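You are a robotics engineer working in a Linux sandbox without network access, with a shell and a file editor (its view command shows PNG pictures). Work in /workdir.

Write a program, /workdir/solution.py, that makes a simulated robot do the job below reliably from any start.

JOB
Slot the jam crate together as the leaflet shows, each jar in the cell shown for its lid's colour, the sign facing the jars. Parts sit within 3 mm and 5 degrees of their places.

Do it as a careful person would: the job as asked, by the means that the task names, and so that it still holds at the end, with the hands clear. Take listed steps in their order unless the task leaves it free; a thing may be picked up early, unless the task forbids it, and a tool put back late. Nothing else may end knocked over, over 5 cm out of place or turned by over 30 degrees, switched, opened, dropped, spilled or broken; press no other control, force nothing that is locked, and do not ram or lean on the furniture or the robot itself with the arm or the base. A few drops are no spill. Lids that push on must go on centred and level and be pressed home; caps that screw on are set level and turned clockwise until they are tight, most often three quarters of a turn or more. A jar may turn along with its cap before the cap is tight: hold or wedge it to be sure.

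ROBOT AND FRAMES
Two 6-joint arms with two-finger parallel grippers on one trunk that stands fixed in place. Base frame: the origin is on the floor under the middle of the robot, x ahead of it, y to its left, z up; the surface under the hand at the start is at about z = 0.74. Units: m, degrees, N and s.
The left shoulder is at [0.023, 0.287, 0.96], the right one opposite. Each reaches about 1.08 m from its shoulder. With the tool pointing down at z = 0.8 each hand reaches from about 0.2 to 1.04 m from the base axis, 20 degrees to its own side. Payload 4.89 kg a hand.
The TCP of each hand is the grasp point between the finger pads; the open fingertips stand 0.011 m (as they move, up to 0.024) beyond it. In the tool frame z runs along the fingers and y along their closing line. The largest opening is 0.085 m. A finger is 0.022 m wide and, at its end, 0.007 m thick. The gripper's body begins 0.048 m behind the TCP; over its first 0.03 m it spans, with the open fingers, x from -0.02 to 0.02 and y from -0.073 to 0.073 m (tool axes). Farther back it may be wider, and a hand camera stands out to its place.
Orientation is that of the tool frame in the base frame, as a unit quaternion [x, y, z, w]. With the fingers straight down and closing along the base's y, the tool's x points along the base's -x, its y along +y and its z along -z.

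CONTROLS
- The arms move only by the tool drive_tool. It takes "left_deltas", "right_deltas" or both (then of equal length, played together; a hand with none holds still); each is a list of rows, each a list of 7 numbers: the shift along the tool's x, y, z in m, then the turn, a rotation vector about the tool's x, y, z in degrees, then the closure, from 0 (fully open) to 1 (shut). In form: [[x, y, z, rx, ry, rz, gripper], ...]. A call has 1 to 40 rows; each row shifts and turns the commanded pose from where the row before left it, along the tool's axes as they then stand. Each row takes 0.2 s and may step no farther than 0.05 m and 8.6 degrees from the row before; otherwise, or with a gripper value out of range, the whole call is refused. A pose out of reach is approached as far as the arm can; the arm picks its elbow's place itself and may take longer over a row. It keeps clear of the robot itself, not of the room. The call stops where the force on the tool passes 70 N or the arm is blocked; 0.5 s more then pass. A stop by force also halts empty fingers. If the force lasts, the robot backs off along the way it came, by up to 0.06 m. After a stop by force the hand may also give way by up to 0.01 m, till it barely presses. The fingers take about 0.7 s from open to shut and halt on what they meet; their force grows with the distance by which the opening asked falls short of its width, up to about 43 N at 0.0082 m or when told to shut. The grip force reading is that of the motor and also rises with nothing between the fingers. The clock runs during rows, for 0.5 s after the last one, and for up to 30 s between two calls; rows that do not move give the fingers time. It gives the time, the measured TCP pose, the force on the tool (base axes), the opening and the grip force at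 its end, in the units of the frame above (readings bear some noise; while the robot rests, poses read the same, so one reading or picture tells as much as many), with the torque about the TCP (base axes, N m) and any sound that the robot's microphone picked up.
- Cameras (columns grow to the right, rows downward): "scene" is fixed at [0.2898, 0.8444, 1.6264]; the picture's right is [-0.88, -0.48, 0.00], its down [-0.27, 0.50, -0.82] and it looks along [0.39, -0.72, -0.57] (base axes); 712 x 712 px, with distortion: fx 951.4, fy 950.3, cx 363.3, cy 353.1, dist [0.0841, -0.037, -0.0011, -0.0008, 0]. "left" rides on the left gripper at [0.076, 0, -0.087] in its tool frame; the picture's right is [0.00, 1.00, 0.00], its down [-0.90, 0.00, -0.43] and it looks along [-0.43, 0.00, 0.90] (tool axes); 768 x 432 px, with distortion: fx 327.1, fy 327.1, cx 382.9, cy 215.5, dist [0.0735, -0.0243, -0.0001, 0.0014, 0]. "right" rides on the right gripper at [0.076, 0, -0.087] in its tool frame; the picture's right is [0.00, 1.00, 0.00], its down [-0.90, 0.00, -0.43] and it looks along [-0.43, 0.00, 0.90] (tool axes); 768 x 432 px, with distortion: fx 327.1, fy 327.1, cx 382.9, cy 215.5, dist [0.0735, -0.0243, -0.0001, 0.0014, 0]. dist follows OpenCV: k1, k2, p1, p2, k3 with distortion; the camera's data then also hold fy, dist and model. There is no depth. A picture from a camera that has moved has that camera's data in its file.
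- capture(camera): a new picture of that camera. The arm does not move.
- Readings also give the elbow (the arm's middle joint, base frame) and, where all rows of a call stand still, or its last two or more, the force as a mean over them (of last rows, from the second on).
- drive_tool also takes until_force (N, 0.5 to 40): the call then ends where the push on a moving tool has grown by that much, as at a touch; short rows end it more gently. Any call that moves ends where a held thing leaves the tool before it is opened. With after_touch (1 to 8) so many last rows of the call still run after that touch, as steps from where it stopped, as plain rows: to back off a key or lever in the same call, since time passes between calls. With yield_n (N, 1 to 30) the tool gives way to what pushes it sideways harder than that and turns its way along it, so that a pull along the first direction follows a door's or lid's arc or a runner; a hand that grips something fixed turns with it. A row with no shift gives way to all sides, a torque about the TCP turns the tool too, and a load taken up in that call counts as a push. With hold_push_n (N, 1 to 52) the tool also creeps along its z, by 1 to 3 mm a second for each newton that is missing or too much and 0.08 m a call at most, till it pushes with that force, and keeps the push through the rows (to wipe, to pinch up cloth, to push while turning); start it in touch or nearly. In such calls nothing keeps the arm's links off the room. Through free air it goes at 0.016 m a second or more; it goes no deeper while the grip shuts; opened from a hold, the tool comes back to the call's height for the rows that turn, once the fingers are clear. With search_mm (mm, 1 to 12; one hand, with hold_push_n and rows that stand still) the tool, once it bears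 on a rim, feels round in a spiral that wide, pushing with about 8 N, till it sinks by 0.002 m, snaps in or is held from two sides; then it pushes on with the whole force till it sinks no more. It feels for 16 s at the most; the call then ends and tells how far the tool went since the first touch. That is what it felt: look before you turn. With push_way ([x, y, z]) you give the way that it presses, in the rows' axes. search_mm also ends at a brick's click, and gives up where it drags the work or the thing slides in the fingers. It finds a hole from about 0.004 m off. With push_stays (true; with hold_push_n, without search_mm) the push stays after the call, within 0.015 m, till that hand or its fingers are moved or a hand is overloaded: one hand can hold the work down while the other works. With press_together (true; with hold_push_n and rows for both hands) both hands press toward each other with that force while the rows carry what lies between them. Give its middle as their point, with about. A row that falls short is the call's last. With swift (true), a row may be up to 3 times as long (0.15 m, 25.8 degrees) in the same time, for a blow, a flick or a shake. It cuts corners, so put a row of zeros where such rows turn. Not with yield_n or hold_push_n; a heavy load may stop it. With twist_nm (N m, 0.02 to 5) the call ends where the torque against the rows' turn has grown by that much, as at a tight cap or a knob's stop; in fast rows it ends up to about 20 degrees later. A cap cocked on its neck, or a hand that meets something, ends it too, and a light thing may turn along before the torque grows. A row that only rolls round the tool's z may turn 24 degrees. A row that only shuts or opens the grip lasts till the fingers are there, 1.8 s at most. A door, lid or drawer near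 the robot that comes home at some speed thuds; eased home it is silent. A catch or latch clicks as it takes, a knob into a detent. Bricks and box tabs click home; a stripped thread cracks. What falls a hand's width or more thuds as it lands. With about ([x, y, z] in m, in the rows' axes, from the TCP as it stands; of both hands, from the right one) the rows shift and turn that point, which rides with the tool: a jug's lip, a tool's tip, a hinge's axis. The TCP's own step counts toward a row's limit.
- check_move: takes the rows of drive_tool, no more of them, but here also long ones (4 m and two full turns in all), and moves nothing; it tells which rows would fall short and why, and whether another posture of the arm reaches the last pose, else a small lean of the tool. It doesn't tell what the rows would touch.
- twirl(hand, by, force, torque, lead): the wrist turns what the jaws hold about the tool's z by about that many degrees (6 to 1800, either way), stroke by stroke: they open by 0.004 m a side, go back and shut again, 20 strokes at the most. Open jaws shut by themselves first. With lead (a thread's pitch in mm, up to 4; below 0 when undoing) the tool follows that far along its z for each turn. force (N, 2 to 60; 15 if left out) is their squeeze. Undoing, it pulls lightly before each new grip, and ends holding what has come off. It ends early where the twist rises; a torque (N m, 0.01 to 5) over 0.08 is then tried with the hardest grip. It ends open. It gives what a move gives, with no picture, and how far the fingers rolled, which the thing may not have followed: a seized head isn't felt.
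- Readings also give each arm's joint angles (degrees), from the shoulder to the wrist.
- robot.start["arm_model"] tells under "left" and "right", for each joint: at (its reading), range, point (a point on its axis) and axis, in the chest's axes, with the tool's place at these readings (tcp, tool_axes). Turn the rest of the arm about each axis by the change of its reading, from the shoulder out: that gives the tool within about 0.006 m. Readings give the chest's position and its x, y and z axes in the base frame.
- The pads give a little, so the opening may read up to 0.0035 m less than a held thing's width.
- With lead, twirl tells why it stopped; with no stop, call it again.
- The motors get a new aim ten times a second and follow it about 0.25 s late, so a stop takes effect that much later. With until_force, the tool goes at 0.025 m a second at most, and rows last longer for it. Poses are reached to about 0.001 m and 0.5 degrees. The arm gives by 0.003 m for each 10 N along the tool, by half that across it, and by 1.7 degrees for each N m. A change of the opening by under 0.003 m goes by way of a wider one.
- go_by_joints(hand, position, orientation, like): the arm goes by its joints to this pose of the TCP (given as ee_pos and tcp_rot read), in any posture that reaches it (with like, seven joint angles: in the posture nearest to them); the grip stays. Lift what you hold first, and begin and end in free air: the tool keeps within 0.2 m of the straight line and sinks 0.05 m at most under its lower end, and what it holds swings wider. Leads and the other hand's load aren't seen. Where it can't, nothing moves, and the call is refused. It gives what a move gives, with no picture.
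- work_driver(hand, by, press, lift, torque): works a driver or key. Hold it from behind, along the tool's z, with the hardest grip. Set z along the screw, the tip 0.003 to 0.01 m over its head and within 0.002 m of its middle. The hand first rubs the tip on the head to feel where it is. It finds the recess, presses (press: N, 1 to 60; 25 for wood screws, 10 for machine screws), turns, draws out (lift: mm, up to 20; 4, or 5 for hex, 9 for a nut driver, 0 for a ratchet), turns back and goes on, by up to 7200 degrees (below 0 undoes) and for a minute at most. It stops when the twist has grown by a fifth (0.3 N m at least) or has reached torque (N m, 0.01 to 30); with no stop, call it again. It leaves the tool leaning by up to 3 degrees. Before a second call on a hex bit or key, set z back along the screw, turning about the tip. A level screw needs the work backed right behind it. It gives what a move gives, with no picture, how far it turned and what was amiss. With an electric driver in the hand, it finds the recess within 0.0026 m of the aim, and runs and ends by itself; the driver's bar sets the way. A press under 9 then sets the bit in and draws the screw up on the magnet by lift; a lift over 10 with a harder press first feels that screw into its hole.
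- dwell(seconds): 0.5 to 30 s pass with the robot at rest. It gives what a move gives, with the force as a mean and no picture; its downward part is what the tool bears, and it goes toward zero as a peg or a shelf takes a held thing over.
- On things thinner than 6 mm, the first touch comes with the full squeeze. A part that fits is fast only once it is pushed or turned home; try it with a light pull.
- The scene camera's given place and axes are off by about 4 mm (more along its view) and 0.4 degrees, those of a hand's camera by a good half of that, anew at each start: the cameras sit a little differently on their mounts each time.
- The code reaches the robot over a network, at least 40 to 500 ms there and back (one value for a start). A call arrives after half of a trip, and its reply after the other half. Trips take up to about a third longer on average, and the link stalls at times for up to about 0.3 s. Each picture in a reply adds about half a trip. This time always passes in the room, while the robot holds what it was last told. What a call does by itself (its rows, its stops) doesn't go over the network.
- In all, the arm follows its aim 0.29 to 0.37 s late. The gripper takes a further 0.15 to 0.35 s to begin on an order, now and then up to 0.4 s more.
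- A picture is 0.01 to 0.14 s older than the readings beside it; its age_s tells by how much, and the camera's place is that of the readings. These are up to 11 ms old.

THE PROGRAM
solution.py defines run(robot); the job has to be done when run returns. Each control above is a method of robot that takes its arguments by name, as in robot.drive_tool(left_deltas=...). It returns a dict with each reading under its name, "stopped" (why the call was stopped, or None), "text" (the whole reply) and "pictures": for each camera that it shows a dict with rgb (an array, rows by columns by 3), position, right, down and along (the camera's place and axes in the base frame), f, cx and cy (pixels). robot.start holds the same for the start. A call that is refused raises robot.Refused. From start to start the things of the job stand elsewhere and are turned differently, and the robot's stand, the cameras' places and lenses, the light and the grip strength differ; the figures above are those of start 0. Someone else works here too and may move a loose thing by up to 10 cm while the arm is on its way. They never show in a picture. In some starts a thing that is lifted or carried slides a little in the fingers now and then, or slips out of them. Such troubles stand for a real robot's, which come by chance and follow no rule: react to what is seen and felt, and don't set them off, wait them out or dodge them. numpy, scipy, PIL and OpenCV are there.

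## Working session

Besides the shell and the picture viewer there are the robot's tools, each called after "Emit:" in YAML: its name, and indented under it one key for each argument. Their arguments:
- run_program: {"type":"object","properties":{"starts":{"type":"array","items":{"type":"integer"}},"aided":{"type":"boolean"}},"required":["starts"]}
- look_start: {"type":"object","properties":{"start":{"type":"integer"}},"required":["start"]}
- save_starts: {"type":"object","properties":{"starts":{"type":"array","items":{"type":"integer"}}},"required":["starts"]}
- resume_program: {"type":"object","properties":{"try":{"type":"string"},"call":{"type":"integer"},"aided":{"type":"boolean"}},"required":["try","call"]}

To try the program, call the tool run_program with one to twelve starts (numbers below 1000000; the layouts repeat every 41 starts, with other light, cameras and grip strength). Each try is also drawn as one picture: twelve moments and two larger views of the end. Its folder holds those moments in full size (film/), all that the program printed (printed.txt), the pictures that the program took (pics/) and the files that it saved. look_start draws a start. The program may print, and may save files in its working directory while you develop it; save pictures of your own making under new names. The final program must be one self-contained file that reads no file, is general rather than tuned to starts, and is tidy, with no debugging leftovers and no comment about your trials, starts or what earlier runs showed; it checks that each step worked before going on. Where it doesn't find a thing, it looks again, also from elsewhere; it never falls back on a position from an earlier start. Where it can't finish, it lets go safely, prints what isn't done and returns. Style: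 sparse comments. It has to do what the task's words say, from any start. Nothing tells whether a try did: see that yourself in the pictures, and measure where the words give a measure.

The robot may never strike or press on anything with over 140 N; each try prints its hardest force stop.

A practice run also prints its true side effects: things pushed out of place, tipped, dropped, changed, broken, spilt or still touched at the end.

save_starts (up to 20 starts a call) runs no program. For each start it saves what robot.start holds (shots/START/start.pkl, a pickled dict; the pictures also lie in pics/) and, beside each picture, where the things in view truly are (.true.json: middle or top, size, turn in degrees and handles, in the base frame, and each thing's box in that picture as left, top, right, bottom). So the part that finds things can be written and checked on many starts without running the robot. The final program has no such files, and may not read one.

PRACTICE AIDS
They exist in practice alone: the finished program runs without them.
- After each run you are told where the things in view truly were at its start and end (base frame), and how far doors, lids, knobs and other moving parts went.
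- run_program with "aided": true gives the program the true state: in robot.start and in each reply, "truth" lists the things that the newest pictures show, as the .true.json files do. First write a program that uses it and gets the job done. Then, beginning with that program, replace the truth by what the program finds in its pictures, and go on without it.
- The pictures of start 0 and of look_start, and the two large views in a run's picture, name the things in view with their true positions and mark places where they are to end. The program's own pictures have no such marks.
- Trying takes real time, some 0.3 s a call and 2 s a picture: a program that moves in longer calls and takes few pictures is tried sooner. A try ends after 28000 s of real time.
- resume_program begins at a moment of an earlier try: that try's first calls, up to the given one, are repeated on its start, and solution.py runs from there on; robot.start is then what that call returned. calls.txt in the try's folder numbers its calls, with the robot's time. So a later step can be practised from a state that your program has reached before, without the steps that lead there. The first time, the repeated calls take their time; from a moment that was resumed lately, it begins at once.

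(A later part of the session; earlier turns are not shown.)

```bash
cd /workdir; cat src/e_job.py
```

```text
# ---------------------------------------------------------------- the job

TABLE_AREA = (480, 1200, -750, 620)
PACKING = (("end", "cross"), ("end", "cross"), ("short divider", "cross"), ("short divider", "cross"),
           ("side", "long"), ("side", "long"), ("long divider", "long"), ("sign", "sign"))
PLAN = (("green", "blue", "purple"), ("red", "orange", "yellow"))
SPINS = turn(z=np.arange(0, 360, 15))
FLIPS = turn(z=np.array([0, 180]))
SIGN_SEAT = shift(0, 94, 127)[None]


def cross_seat(u):
    return shift(u, 0, 40) @ turn(z=90) @ FLIPS


def long_seat(v):
    return shift(0, v, 40) @ FLIPS


def cell_seat(row, column):
    return shift(66 * (column - 1), 33 - 66 * row, 76) @ SPINS


def seat_error(part, goals):
    """Distance of the part's middle from its place, and its angle to it."""
    middle = np.array([[0, 0, -part.depth / 2]])
    distance = np.linalg.norm(apply(goals, middle)[:, 0] - apply(part.at, middle), axis=1)
    off = inverse(goals) @ part.at
    angle = tilt(off) if part.kind == "jar" else np.linalg.norm(rotvec(off), axis=1)
    k = np.argmin(distance + angle)
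    return distance[k], angle[k]


class Job:
    def __init__(self, robot):
        self.left, self.right = self.hands = Hand(robot, "left"), Hand(robot, "right")
        self.base, self.rack, self.board = make_base(), make_rack(), slab("board", -130, 130, -90, 90, 8)
        self.panels = [Panel(*entry) for entry in PACKING]
        self.jars = [Jar(colour) for colour in HUES]
        self.holder = dict.fromkeys(self.panels, self.rack)
        self.grips = {p.kind: face_grips(p) + edge_grips(p) for p in self.panels[3::2]} | {"jar": jar_grips()}
        self.seats, self.overviews = {}, []

    def things(self, *without):
        everything = [self.base, self.rack, self.board, *self.panels, *self.jars, *self.hands]
        return [t for t in everything if t.at is not None and not getattr(t, "lost", False) and t not in without]

    def contents(self, holder):
        return [part for part, where in self.holder.items() if where is holder]

    def other(self, hand):
        return self.left if hand is self.right else self.right

    def retire(self, hand):
        if paces(hand.at, hand.home, 60, 400) > 1:
            hand.travel(hand.home, self.things())

    def look_at(self, hand, target, distance, way=-UP, yaw=None):
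        hand.travel(hand.viewpoint(target, distance, self.things(), way, yaw), self.things())
        return hand.look()

    # ------------------------------------------------------------ finding things

    def overview(self, hand, x, y):
        if np.linalg.norm(self.other(hand).at[:2, 3] - [x, y]) < 400:
            self.retire(self.other(hand))
        hand.open(85)
        hand.travel(looking_down(x, y, 1130), self.things())
        self.overviews.append(hand.look())
        return self.overviews[-1]

    def spot(self, thing, z, view, least, yaws):
        """Looks for a level thing in one view; keeps its pose only where the match is good."""
        poses = scan(thing, view, z, TABLE_AREA, yaws, 6)
        poses = [T for T in poses if view.sees(apply(T, thing.skin)).mean() > 0.6]
        if not poses or best_fit(thing, poses, [view], (6, 6, 0, 0, 0, 3)) < least:
            thing.at = None

    def spot_jars(self, jars, views):
        lids = [(T, view) for view in views for T in scan(Jar("red"), view, TABLE + 80, TABLE_AREA, [0], 150, 2.5)]
        for jar in jars:
            before, guesses, fits = jar.at, [], [(0, None)]
            things = [t for t in self.things(jar, *self.hands) if t not in jars]
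            for jar.at, view in lids:
                if lid_tint(jar, [view]) > 0.6:
                    guesses.append((lid_tint(jar, views), jar.at))
            for _, jar.at in sorted(guesses, key=lambda g: -g[0])[:8]:
                quality = align(jar, views, (8, 8, 8, 18, 18, 0), things)
                fits.append((quality * lid_tint(jar, views, things), jar.at))
            quality, found = max(fits, key=lambda f: f[0])
            jar.lost = quality < 0.3
            jar.at = before if jar.lost else found

    def survey(self):
        self.rack.at = EYE4
        for panel, y in zip(self.panels, SLOTS):
            panel.at = shift(0, y, panel.depth)
        packed = together(self.rack, self.panels)
        in_rack = [panel.at for panel in self.panels]
        for thing in (packed, self.rack, *self.panels):
            thing.at = None
        self.retire(self.right)
        for x, y in ((700, 300), (720, 50), (800, 200), (620, 450), (640, -100)):
            view = self.overview(self.left, x, y)
            for thing, z in ((packed, TABLE + 8), (self.base, TABLE + 12)):
                if thing.at is None:
                    self.spot(thing, z, view, 0.42, np.arange(0, 360, 3))
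            if packed.at is not None and self.base.at is not None and len(self.overviews) > 1:
                break
        else:
            raise Setback("the base or the rack of panels was not found")
        self.rack.at = packed.at
        for panel, T in zip(self.panels, in_rack):
            panel.at = self.rack.at @ T
        self.tune(self.left)
        self.sight(self.rack, self.overviews, 8)
        self.sight(self.rack, [self.look_at(self.left, self.rack.at[:3, 3], 300)], 4)
        for k, (x, y) in enumerate(((700, -330), (820, -400), (740, -80), (640, -520), (860, -250), (620, -150))):
            view = self.overview(self.right, x, y)
            if self.board.at is None:
                self.spot(self.board, TABLE + 8, view, 0.4, np.arange(0, 180, 3))
            if k >= 2:
                self.spot_jars([jar for jar in self.jars if jar.lost], self.overviews)
                if not any(jar.lost for jar in self.jars):
                    break
        self.tune(self.right)
        for jar in self.jars:
            if not jar.lost:
                align(jar, self.overviews, (7, 7, 7, 5, 5, 0), self.things(*self.hands))
        if self.board.at is not None:
            align(self.board, self.overviews, (7, 7, 0, 0, 0, 2), self.things(*self.hands))

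    def tune(self, hand):
        """Calibrates a hand's camera on the base."""
        self.retire(self.other(hand))
        views = []
        for more in (((-80, 290, 0, 0), (-80, 220, 0.6, -70), (0, 230, 0.6, 0), (80, 220, 0.6, 70), (80, 200, 0, 0)),
                     ((40, 260, 0.3, 0), (-40, 260, 0.3, 0))):
            for yaw, distance, slant, bearing in more:
                centre = self.base.at[:3, 3]
                outward = np.degrees(np.arctan2(centre[1] - hand.home[1, 3], centre[0]))
                way = slant * turn(z=outward + bearing)[:3, 0] - UP
                views.append(self.look_at(hand, centre, distance, way, outward + 180 + yaw))
            if calibrate(hand, self.base, views):
                return
        raise Setback(f"the camera of the {hand.name} could not be calibrated")

    def group(self, holder):
        """One model of a holder with its panels, and the things that may hide it."""
        panels = [part for part in self.contents(holder) if part.kind != "jar"]
        return together(holder, panels), self.things(holder, *panels)

    def shove(self, holder, at):
        change = at @ inverse(holder.at)
        for thing in (holder, *self.contents(holder)):
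            thing.at = change @ thing.at

    def sight(self, holder, views, span=5):
        """Measures again where the base or the rack stands, with all that is in it."""
        group, things = self.group(holder)
        for size in (span, 25):
            group.at = holder.at
            if align(group, views, (size, size, 0, 0, 0, size / 3), things) > 0.4:
                return self.shove(holder, group.at)
        holder.lost = True
        raise Setback(f"the {holder.name} is not where it was")

    def side_view(self, hand):
        """The other hand's picture, tied to the crate as this hand measured it; none if the crate is not seen."""
        view = self.other(hand).look()
        group, things = self.group(self.base)
        if align(group, [view], (5, 5, 4, 0, 0, 1), things) < 0.35:
            return []
        view.given = self.base.at @ inverse(group.at) @ view.given
        return [view]

    def confirm(self, part, views, span):
        """Measures a part near where it is thought to be."""
        before, things = part.at, self.things()
        if part.kind == "jar":
            good = align(part, views, span[:5] + (0,), things) * lid_tint(part, views, things) > 0.3
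        else:
            good = align(part, views, span, things) > 0.4
        if not good:
            part.at, part.lost = before, True
            raise Setback(f"the {part.name} is not where it was")

    def search(self, part):
        self.holder[part] = None
        if part.kind == "jar":
            for x, y in ((700, -330), (820, -400), (740, -80), (640, -520), (860, -250), (620, -150)):
                self.spot_jars([part], [self.overview(self.right, x, y)])
                if not part.lost:
                    return
        raise Setback(f"the {part.name} was not found")

    # ------------------------------------------------------------ handling things

    def watch(self, hand, goal):
        """Has the free hand look at the face of a panel that the other brings to goal."""
        free, target = self.other(hand), goal[:3, 3] - 15 * UP
        bearing = np.radians(np.arange(-40, 21, 10) + 90) * (1 if hand is self.left else -1)
        ways = np.c_[np.cos(bearing), np.sin(bearing), 0 * bearing]
        way = ways[np.argmax(abs(ways @ goal[:3, 1]))]
        keep_out = Solid("", [(-150, 150, -150, 150, 0, 600)], rectangle(-150, 150, -150, 150, 0) +
                         rectangle(-150, 150, -150, 150, 600), shift(*target[:2], TABLE))
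        where = free.viewpoint(target, 390, self.things(hand) + [keep_out], way - 0.85 * UP, sidelong=True)
        if paces(free.at, where, 70, 25) > 1:
            free.open(85)
            free.travel(where, self.things())

    def pick(self, hand, part, grip, width):
        holder = self.holder.get(part)
        hand.open(wide(width))
        hand.travel(part.at @ grip @ shift(z=-50), self.things())
        views = [hand.look()]
        if holder:
            self.sight(holder, views)
        if part.kind == "jar":
            self.confirm(part, views, (8, 8, 2, 3, 3, 0))
        else:
            self.confirm(part, views, (6, 2, 1, 0, 0, 1))
        hand.move(part.at @ grip @ shift(z=-45))
        goal, expected = part.at @ grip, part.at
        hand.move(goal, 5, until_force=6)
        try:
            if paces(hand.at, goal, 3, 3) > 1:
                raise Setback(f"the fingers did not get round the {part.name}")
            self.confirm(part, [hand.look()], (4, 4, 1, 1, 1, 0) if part.kind == "jar" else (3, 2, 1, 0, 0, 1))
            if seat_error(part, expected[None])[0] > 3:
                raise Setback(f"the {part.name} has shifted")
            hand.shut()
            if not width - 4 < hand.opening < width + 3 or hand.opening < 3:
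                hand.open(wide(width))
                raise Setback(f"the {part.name} was not gripped")
        except Setback:
            hand.move(hand.aim @ shift(z=-50))
            raise
        off = inverse(hand.at) @ part.at @ grip
        hand.load, hand.width, self.holder[part] = part, width, None
        hand.hold = nudge([off[0, 3], 0, off[2, 3], 0, rotvec(off)[1], 0]) @ inverse(grip)
        way = (hand.at @ hand.hold)[:3, 2] if holder else UP
        hand.move(shift(*way * (24 if holder else 12)) @ hand.aim, 8)

    def check_hold(self, hand, views):
        """Measures how the load lies in the fingers, in case it has slid."""
        part, results = hand.load, []
        small = (2.5, 1, 2.5, 0, 2, 0.5)
        for span in (small, (7, 1, 7, 0, 6, 0) if part.kind == "jar" else (12, 1, 28, 0, 14, 0.5)):
            part.at = hand.at @ hand.hold
            results.append((align(part, views, span, self.things(), inverse(hand.hold)) + 0.03 * (span is small), part.at))
        quality, at = max(results, key=lambda r: r[0])
        if quality > 0.3:
            hand.hold = inverse(hand.at) @ at
        part.at = hand.at @ hand.hold

    def place(self, hand, holder, seat):
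        """Lowers the load to its seat (in the holder's frame, or the room's)."""
        part = hand.load
        is_jar, tabs = part.kind == "jar", holder is self.base and part.kind in ("cross", "sign")
        entry = 11 if tabs else {None: 0, self.rack: 18, self.base: 40}[holder]
        aside = 12 if tabs else 0

        def tool(height, x=0.0, y=0.0):
            return (holder.at if holder else EYE4) @ seat @ shift(x, y, height) @ inverse(hand.hold)

        def measure():
            views = [hand.look()]
            if holder:
                self.sight(holder, views)
            if tabs:
                bare = together(holder, [])
                align(bare, views, (1, 1, 0, 0, 0, 0.4), self.things(holder))
                self.shove(holder, bare.at)
            self.check_hold(hand, views + (self.side_view(hand) if holder is self.base and not is_jar else []))

        def height():
            return hand.at[2, 3] - tool(0)[2, 3]

        hand.travel(tool(entry + (15 if is_jar else 32), y=aside), self.things())
        measure()
        for along in (0, 0, 3.5, -3.5, 7, -7) if part.kind == "long" else (0, 0, 0, 0):
            if not is_jar:
                hand.move(tool(entry + 6, along, aside), 5, until_force=5)
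                measure()
            hand.settle(tool(entry + 4, along))
            hand.move(tool(-4, along), 2.5 if is_jar else 1.5, until_force=3 if is_jar else 5)
            if height() > entry - 4 > 0 and not is_jar:
                self.wiggle(hand, (holder.at @ seat)[:3, 1])
                hand.move(shift(z=-height() - 4) @ hand.aim, 1.5, until_force=5)
            if height() > 3:
                measure()
            if height() < 3:
                break
            hand.move(shift(z=entry + 6 - height()) @ hand.aim, 8)
        else:
            raise Setback(f"the {part.name} does not go in")
        if holder is self.base and not is_jar:
            hand.move(shift(z=-8) @ hand.aim, 1, until_force=12)
        return tool(0) @ hand.hold

    def wiggle(self, hand, across):
        """Feels for the slot from side to side, pushing lightly."""
        push = (hand.aim[:3, :3].T @ -UP).tolist()
        start = hand.aim
        for first, last in ((0, 1.2), (1.2, -1.2), (-1.2, 2.8), (2.8, -2.8)):
            step = np.sign(last - first) * 0.3
            hand.drive([shift(*across * s) @ hand.aim for s in np.arange(step, last - first + step / 2, step)],
                       hold_push_n=4, push_way=push)
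            if start[2, 3] - hand.at[2, 3] > 2.5:
                return

    def release(self, hand, holder, at):
        part = hand.load
        hand.open(hand.width + (9 if part.kind == "jar" else 12))
        part.at, self.holder[part] = at, holder
        hand.move(hand.aim @ shift(z=-55), 12)
        views = [hand.look()]
        if holder:
            self.sight(holder, views)
        if holder is self.base and part.kind != "jar":
            views += self.side_view(hand)
        self.confirm(part, views, (4, 4, 2, 2, 2, 0) if part.kind == "jar" else (4, 3, 4, 3, 2, 1))

    def seated(self, part, holder, seats):
        distance, angle = seat_error(part, (holder.at if holder else EYE4) @ seats)
        return distance < (2.3 if holder is self.base else 12) and angle < 4

    def rests(self, part):
        """Where a part can be set down to be gripped anew."""
        if part.kind == "jar":
            return None, self.free_spot(part, []) @ SPINS
        taken = [(inverse(self.rack.at) @ p.at)[1, 3] for p in self.contents(self.rack) if p is not part]
        free = [y for y in SLOTS if all(abs(y - t) > 18 for t in taken)]
        return self.rack, np.concatenate([shift(0, y, part.depth) @ FLIPS for y in free])

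    def free_spot(self, jar, keep_out):
        """Pose of the jar on the nearest free, level place on the table or the board."""
        x, y = grid(np.arange(*TABLE_AREA[:2], 10), np.arange(*TABLE_AREA[2:], 10))
        a = np.radians(np.arange(0, 360, 30))
        places = np.c_[x, y, 0 * x + TABLE]
        places = places[reachable("right", looking_down(x, y, TABLE + 120, 90), 30)]
        wood = np.zeros((len(places), len(a)), bool)
        rim = (places[:, None] + 60 * np.c_[np.cos(a), np.sin(a), 0 * a]).reshape(-1, 3)
        for view in self.overviews:
            hue, saturation, _ = hsv(view.colours(rim)).T
            wood |= (view.sees(rim) & (abs(hue - 38) < 14) & (saturation > 0.25)).reshape(wood.shape)
        places = places[wood.all(1)]
        room = np.min([t.distance(places + 10 * UP) for t in self.things(jar, self.board, *self.hands) + keep_out], axis=0)
        good = room > 65
        if self.board.at is not None:
            edge = (abs(apply(inverse(self.board.at), places)[:, :2]) - self.board.high[0, :2]).max(1)
            places[edge < 0, 2] += 8
            good &= abs(edge) > 36
        if not good.any():
            raise Setback(f"no free place for the {jar.name}")
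        return shift(*min(places[good], key=lambda p: np.linalg.norm(p - jar.at[:3, 3])) + 76 * UP)

    def step(self, part, holder, seats, regrip, then):
        """Takes the part one stage nearer to its seat."""
        goals = (holder.at if holder else EYE4) @ seats
        hand = next((h for h in self.hands if h.load is part), None)
        if hand is None:
            hands = (self.right, self.left) if part.kind == "jar" else self.hands
            things, grips = self.things(part, *self.hands), self.grips[part.kind]
            for hand in hands:
                _, grip, width = best_grip(hand, part, grips, goals, things, 55 if holder is self.base else 115)
                if grip is not None:
                    break
            else:
                rest, places = self.rests(part)
                for hand, goals in itertools.product(hands, ((rest.at if rest else EYE4) @ places,)):
                    _, grip, width = best_grip(hand, part, grips, goals, things, 115)
                    if grip is not None:
                        break
                else:
                    raise Setback(f"the {part.name} cannot be gripped")
                regrip = True
            if holder is self.base and part.kind != "jar" and hand is self.left and not regrip:
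                self.watch(hand, goals[0])
            else:
                self.retire(self.other(hand))
            self.pick(hand, part, grip, width)
        things = self.things(part, *self.hands)
        for direct in (False,) if regrip else (True, False):
            where, places = (holder, seats) if direct else self.rests(part)
            cost, k = best_goal(hand, inverse(hand.hold), hand.width, (where.at if where else EYE4) @ places, things)
            if cost < np.inf:
                at = self.place(hand, where, places[k])
                if then and direct:
                    at = then(hand) @ at
                return self.release(hand, where, at)
        raise Setback(f"the {part.name} cannot be set down")

    def bring(self, part, holder, seats, then=None):
        regrip, trouble = False, None
        for _ in range(12):
            try:
                held = any(hand.load is part for hand in self.hands)
                if part.lost:
                    self.search(part)
                if not held and self.seated(part, holder, seats):
                    self.holder[part] = holder
                    if holder is self.base and part.kind != "jar":
                        part.at = min(holder.at @ seats, key=lambda T: paces(T, part.at, 1))
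                    return
                self.step(part, holder, seats, regrip and held, then)
                regrip = False
            except Setback as setback:
                regrip, trouble = True, setback
        raise Setback(f"the {part.name} could not be put in place ({trouble})")

    # ------------------------------------------------------------ the order of work

    def better_stand(self):
        """The smallest move of the base that brings every place within easy reach, and the jars in its way."""
        seats = np.concatenate([cross_seat(u)[:1] for u in (-99, 99)] + [long_seat(v)[:1] for v in (-66, 66)] + [SIGN_SEAT])
        lean, yaw = grid((-20, 0, 20), (0, 180))
        panel_tools = seats[:, None] @ looking_down(0, 0, 35, yaw, lean)
        lean, yaw = grid((-21, 0, 21), np.arange(0, 360, 30))
        jar_tools = np.array([cell_seat(r, c)[0] for r in (0, 1) for c in (0, 2)])[:, None] @ looking_down(0, 0, 70, yaw, lean)
        rim = apply(self.base.at, self.base.skin)
        fixed = [t for t in (self.rack, self.board) if t.at is not None]
        least = [min(t.distance(rim).min() - 1, 20) for t in fixed]
        options = []
        for dx, dy in zip(*grid(np.arange(0, -201, -10), np.arange(-80, 81, 10))):
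            at = shift(dx, dy) @ self.base.at
            if reachable("left", at @ panel_tools, 12).any(1).all() and reachable("right", at @ jar_tools, 12).any(1).all():
                swept = np.concatenate([rim + [dx * s, dy * s, 0] for s in np.linspace(0, 1, 6)])
                if all(t.distance(swept).min() >= gap for t, gap in zip(fixed, least)):
                    jars = [j for j in self.jars if (dx or dy) and not j.lost and j.distance(swept + 10 * UP).min() < 25]
                    options.append((np.hypot(dx, dy) + 70 * len(jars), shift(dx, dy), jars))
        return min(options, key=lambda o: o[0])[1:] if options else (EYE4, [])

    def drag(self, hand, stand):
        """Slides the base to stand by the panel that the hand has just seated in it."""
        start = hand.at
        hand.move(shift(*(stand - self.base.at)[:3, 3]) @ hand.aim, 5, until_force=20)
        change = shift(*(hand.at - start)[:2, 3])
        self.base.at = change @ self.base.at
        return change

    def work(self):
        self.survey()
        ends, dividers, sides = self.panels[:2], self.panels[2:4], self.panels[4:6]
        spine, sign = self.panels[6:]
        change, in_the_way = self.better_stand()
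        stand = change @ self.base.at
        for jar in in_the_way:
            lane = [Solid("", [(-118, 118, -85, 108, -12, 0)], self.base.lines, T) for T in line(self.base.at, stand, 40)]
            self.bring(jar, None, self.free_spot(jar, lane) @ SPINS)
        near = 1 if np.dot(self.base.at[:2, 0], self.left.home[:2, 3] - [400, 0] - self.base.at[:2, 3]) > 0 else -1
        steps = [(ends[0], cross_seat(99 * near)), (ends[1], cross_seat(-99 * near)),
                 (dividers[0], cross_seat(-33 * near)), (dividers[1], cross_seat(33 * near)),
                 (spine, long_seat(0)), (sides[0], long_seat(-66)), (sides[1], long_seat(66))]
        by_colour = {jar.colour: jar for jar in self.jars}
        steps += [(by_colour[PLAN[row][column]], cell_seat(row, column)) for row in (0, 1) for column in (2, 1, 0)]
        steps.append((sign, SIGN_SEAT))
        self.seats = dict(steps)
        for part, seats in steps:
            if part is spine:
                self.bring(sign, self.rack, shift(0, SLOTS[0], sign.depth)[None])
            far = paces(self.base.at, stand, 8, 400) > 1 and part is ends[0]
            self.bring(part, self.base, seats, (lambda hand: self.drag(hand, stand)) if far else None)
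        for hand in self.hands:
            self.retire(hand)


def run(robot):
    job = Job(robot)
    try:
        job.work()
        print("The crate is assembled and filled.")
    except (Setback, robot.Refused) as trouble:
        print("Not finished:", trouble)
```

```bash
cd /workdir; cat src/z_debug.py; cat off.py; cat sv.py; cat build.sh; cat ed.py; cat t6.py
```

```text
# ================================================================ development hooks (not in the final file)
import pickle as _pk, time as _tm, traceback as _tb
np.set_printoptions(precision=1, suppress=True, linewidth=200)
_log = open('log.txt', 'w')
class _D: t = 0; depth = 0; n = 0; calls = 0; job = None; truth = {}; pics = []
def _say(*a):
    _log.write('%4d %6.1f ' % (_D.calls, _D.t) + ' ' * _D.depth + ' '.join(map(str, a)) + '\n'); _log.flush()
def _f(x):
    if isinstance(x, np.ndarray) and x.shape == (4, 4): return '<%s %s>' % (x[:3, 3], rotvec(x))
    if isinstance(x, np.ndarray): return str(x) if x.size < 7 else 'A%s' % (x.shape,)
    if isinstance(x, View): return 'v%d' % x.n
    if hasattr(x, 'name'): return x.name
    if isinstance(x, (list, tuple)): return '[' + ','.join(map(_f, x[:6])) + ']' if len(x) < 9 else '[..]'
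    if isinstance(x, (float, np.floating)): return '%.2f' % x
    return str(x) if not callable(x) else 'fn'
def _wrap(cls, name):
    fn = getattr(cls, name)
    def w(self, *a, **k):
        _say(name, *([self.side] if isinstance(self, Hand) else []), *map(_f, a)); _D.depth += 1
        try: return fn(self, *a, **k)
        except Setback as e:
            if not getattr(e, 'said', 0): _say('SETBACK', e); e.said = 1
            raise
        finally: _D.depth -= 1
    setattr(cls, name, w)
for _n in 'survey tune search pick place wiggle release bring drag watch hand_over step inspect refind'.split():
    if hasattr(Job, _n): _wrap(Job, _n)
_align = align
def align(thing, views, span, things=(), pivot=EYE4):
    a = thing.at; q = _align(thing, views, span, things, pivot); d = inverse(a @ pivot) @ thing.at @ pivot
    import sys; who = sys._getframe(1).f_code.co_name
    if who in ('sight', 'confirm', 'check_hold', 'inspect', 'measure', 'side_view'):
        _say('  ', who, thing.name, _f(views), 'q%.2f' % q, d[:3, 3], rotvec(d), '@', thing.at[:3, 3], 'tilt %.1f' % tilt(thing.at))
    return q
_cal = calibrate
def calibrate(hand, base, views):
    r = _cal(hand, base, views); _say('calib', r, hand.mount[:3, 3], rotvec(hand.mount).round(2).tolist(), base.at[:3, 3], heading(base.at).round(2), [int(100 * match(base, [v])) for v in views]); return r
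_look = Hand.look
def _look2(self):
    v = _look(self); v.n = _D.n; _D.n += 1
    d = {k: x for k, x in v.__dict__.items() if k not in ('slopes', 'hand', 'rgb')}
    d.update(side=self.side, mount=self.mount, png=cv2.imencode('.png', v.rgb)[1], truth=_D.last.get('truth'), call=_D.calls,
             world=[(t.name, getattr(t, 'kind', ''), t.at, getattr(t, 'lost', 0)) for t in [_D.job.base, _D.job.rack, _D.job.board] + _D.job.panels + _D.job.jars],
             hands=[(h.at, h.opening) for h in _D.job.hands])
    _pk.dump(d, open('v%d.pkl' % v.n, 'wb')); return v
Hand.look = _look2
class _R:
    def __init__(s, r): s.r = r; s.start = r.start; s.Refused = r.Refused
    def __getattr__(s, n):
        def call(**k):
            _D.calls += 1
            try: r = getattr(s.r, n)(**k)
            except s.Refused as e: _say('REFUSED', n, str(e)[:300]); raise
            _D.last = r; _D.t = r.get('t', _D.t)
            side = k.get('hand') or ('left' if 'left_deltas' in k else 'right')
            if n == 'drive_tool' and (r['stopped'] or len(k) > 1):
                _say('   drive', side, len(k[side + '_deltas']), {a: b for a, b in k.items() if a[-6:] != 'deltas' and a != 'push_way'}, np.array(r[side + '_ee_pos']) * 1e3, 'F', r[side + '_contact_force'], 'w', r[side + '_grip_width'], (r['stopped'] or '')[:70])
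            for key in r:
                if 'sound' in key or 'hear' in key or 'short' in key: _say('   ', key, r[key])
            return r
        return call
_init = Job.__init__
def _init2(self, robot): _D.job = self; _init(self, robot)
Job.__init__ = _init2
_run = run
def run(robot):
    t0 = _tm.process_time()
    try: _run(_R(robot))
    except Exception: _say(_tb.format_exc()); print(_tb.format_exc()[-700:])
    _say('END cpu %.0f pics %d' % (_tm.process_time() - t0, _D.n)); print('t', _D.t, 'pics', _D.n, 'setbacks', open('log.txt').read().count('SETBACK'))
import sys,pickle,time,json,glob,os
for _p in sorted(glob.glob('/workdir/src/[a-y]_*.py')): exec(compile(open(_p).read(),_p,'exec'))
np.set_printoptions(precision=2,suppress=True,linewidth=170)
CAM=pose((76,0,-87),np.array([[0,1,0],[-np.cos(np.radians(25.5)),0,-np.sin(np.radians(25.5))],[-np.sin(np.radians(25.5)),0,np.cos(np.radians(25.5))]]).T)
class H:
    def __init__(s,opening=85): s.mount=np.eye(4); s.opening=opening; s.at=np.eye(4)
def mkview(p,h=None,opening=85):
    h=h or H(); h.opening=opening
    u,_,v=np.linalg.svd(np.array([p[k] for k in('right','down','along')],float).T)
    h.at=pose(1000*np.array(p['position']),u@v)@inverse(CAM)
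    return View(p,h)
def load(run,n,h=None,opening=85):
    r=pickle.load(open(f'/workdir/runs/{run}/{n}.pkl','rb')); v=mkview(list(r['pictures'].values())[0],h,opening); v.truth=r.get('truth'); return v
def truth(i):
    th={}
    for c in ('scene','left','right'):
        for t in json.load(open(f'/workdir/shots/{i}/pics/000_{c}.true.json'))['things']:
            th[(t['name'],tuple(t['centre']))]=t
    return list(th.values())
def shot(i,side):
    s=pickle.load(open(f'/workdir/shots/{i}/start.pkl','rb')); return mkview(s['pictures'][side])
def draw(view,things,others=(),scale=1,crop=None,col=(255,0,255),balls=False):
    im=cv2.resize(view.rgb,None,fx=scale,fy=scale,interpolation=cv2.INTER_CUBIC)
    for t in things:
        _,px,n=edge_probes(t,view,[o for o in list(things)+list(others) if o is not t])
        for p in (px+.5)*scale-.5: cv2.circle(im,(int(p[0]*16),int(p[1]*16)),14,col,-1,cv2.LINE_AA,4)
    if balls:
        for c,r in zip(*view.fingers):
            d=np.linalg.norm(c-view.at[:3,3]); p=view.project(c[None])[0]*scale
            cv2.circle(im,(int(p[0]),int(p[1])),int(r/d*327*scale),(0,255,255),1)
    if crop is not None:
        c,w,h=crop; p=view.project(np.array(c,float)[None])[0]*scale
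        im=cv2.getRectSubPix(im,(w,h),(float(np.clip(round(p[0]),0,im.shape[1]-1))+.5,float(np.clip(round(p[1]),0,im.shape[0]-1))+.5))
    return im
def sheet(ims,cols,name='a'):
    ims=list(ims)
    while len(ims)%cols: ims.append(ims[0]*0)
    cv2.imwrite('/workdir/view/'+name+'.png',np.vstack([np.hstack(ims[j:j+cols]) for j in range(0,len(ims),cols)])[...,::-1])
def tb(t): return shift(*np.array(t['centre'])*1000)@turn(z=t['yaw'])
def named(T,n): return [t for t in T if t['name']==n]
KINDS=['cross']*4+['long']*3+['sign']
def full_rack(at):
    r=make_rack(); r.at=at; ps=[Panel(str(i),k) for i,k in enumerate(KINDS)]
    for p,y in zip(ps,SLOTS): p.at=at@shift(0,y,p.depth)
    return r,ps
def rdir(run): return sorted(glob.glob(f'/workdir/runs/{run}*'))[-1]
def lv(run,n,h=None):
    d=pickle.load(open(f'{rdir(run)}/v{n}.pkl','rb')); v=View.__new__(View); v.__dict__.update(d)
    v.rgb=cv2.imdecode(d['png'],1); v.slopes=slopes(v.rgb)
    if h is None: h=H(); h.mount=d['mount']
    v.hand=h; return v
def things_of(v,lost=False):
    out=[]
    for n,k,at,l in v.world:
        if at is None or (l and not lost): continue
        t={'base':make_base,'rack':make_rack,'board':lambda:slab("board",-130,130,-90,90,8)}.get(n,lambda:Jar(n.split()[0]) if k=='jar' else Panel(n,k))()
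        t.at=at; t.lost=False; out.append(t)
    return out
from off import *
run=sys.argv[1]; ims=[]; sc=float(os.environ.get('SC',1))
for n in sys.argv[2:]:
    raw=n.endswith('r'); v=lv(run,int(n.rstrip('r'))); T=[] if raw else things_of(v)
    im=draw(v,T,scale=sc); cv2.putText(im,n,(5,20),0,.7,(255,255,0),2); ims.append(im)
sheet(ims,2 if sc<=1 else 1)
#!/bin/bash
cd /workdir
if [ "$1" = final ]; then cat src/[a-y]_*.py > solution.py; else cat src/[a-z]_*.py > solution.py; fi
python -c "import ast;ast.parse(open('solution.py').read())" && wc -l solution.py
def sub(f,old,new,n=1):
    p='/workdir/src/'+f+'.py'; s=open(p).read()
    assert s.count(old)>=1,(f,old[:60]); assert n==0 or s.count(old)==n,(s.count(old),old[:60])
    open(p,'w').write(s.replace(old,new))
def span(f,start,end,new):
    p='/workdir/src/'+f+'.py'; s=open(p).read(); a=s.index(start); b=s.index(end,a+1) if end else len(s)
    open(p,'w').write(s[:a]+new+s[b:])
from off import *
COL=dict(str='red',apr='orange',lem='yellow',goo='green',bil='blue',dam='purple')
class Rb:
    Refused=KeyError
def world(i,job=None):
    r=Rb(); r.start=pickle.load(open(f'/workdir/shots/{i}/start.pkl','rb')); J=Job(r); T=truth(i)
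    J.base.at=tb(named(T,'jam crate base')[0])@shift(0,-11.5,6); s=tb(named(T,'crate sign')[0]); J.rack.at=s@shift(0,-126,-69)
    for p,y in zip(J.panels,SLOTS): p.at=J.rack.at@shift(0,y,p.depth)
    b=named(T,'taster jar board'); J.board.at=tb(b[0])@shift(z=4) if b else shift(J.rack.at[0,3]+5,J.rack.at[1,3]-590,748)@turn(z=-90)
    for t in T:
        if t['name'].endswith('jar'):
            j=[j for j in J.jars if j.colour==COL[t['name'][:3]]][0]; j.at=shift(*np.array(t['centre'])*1000+[0,0,38]); j.lost=False
    return J,r
def d(G): 
    if G[1] is None: return 'NONE'
    return '%.0f'%G[0]
if __name__=='__main__':
  for i in range(41):
    t=time.time(); J,r=world(i); ch,js=J.better_stand(); st=ch@J.base.at
    L,R=J.hands; sg=J.panels[7]; hs=J.hands
    near = 1 if np.dot(J.base.at[:2, 0], L.home[:2, 3] - [400, 0] - J.base.at[:2, 3]) > 0 else -1
    out=[d(best_grip(L,J.panels[0],J.grips['cross'],J.base.at@cross_seat(99*near),J.things(J.panels[0],*hs),55))]
    J.base.at=st
    for j in js: j.lost=True
    out.append(d(best_grip(L,J.panels[1],J.grips['cross'],st@cross_seat(-99*near),J.things(*J.panels[:2],*hs),55)))
    for p,u in zip(J.panels[:4],(-99,-33,33,99)): p.at=st@cross_seat(u)[0]
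    G=best_grip(L,sg,J.grips['sign'],J.rack.at@shift(0,SLOTS[0],138)[None],J.things(sg,*hs),115); out.append('S'+d(G)); sg.at=J.rack.at@shift(0,SLOTS[0],138)
    for p,v in zip([J.panels[k] for k in(6,4,5)],(0,-66,66)):
        out.append(d(best_grip(L,p,J.grips['long'],st@long_seat(v),J.things(p,*hs),55))); p.at=st@long_seat(v)[0]
    by={j.colour:j for j in J.jars}
    for row in(0,1):
        for c in(2,1,0):
            j=by[PLAN[row][c]]
            if not j.lost: out.append('j'+d(best_grip(R,j,J.grips['jar'],st@cell_seat(row,c),J.things(j,*hs),55)))
            j.at=st@cell_seat(row,c)[0]; j.lost=False
    out.append('S'+d(best_grip(L,sg,J.grips['sign'],st@SIGN_SEAT,J.things(sg,*hs),55)))
    print(i,ch[:2,3],len(js),*out,'%.1fs'%(time.time()-t),r.start['chest position'][2],r.start['left_ee_pos'][2],r.start['right_ee_pos'][2])
```

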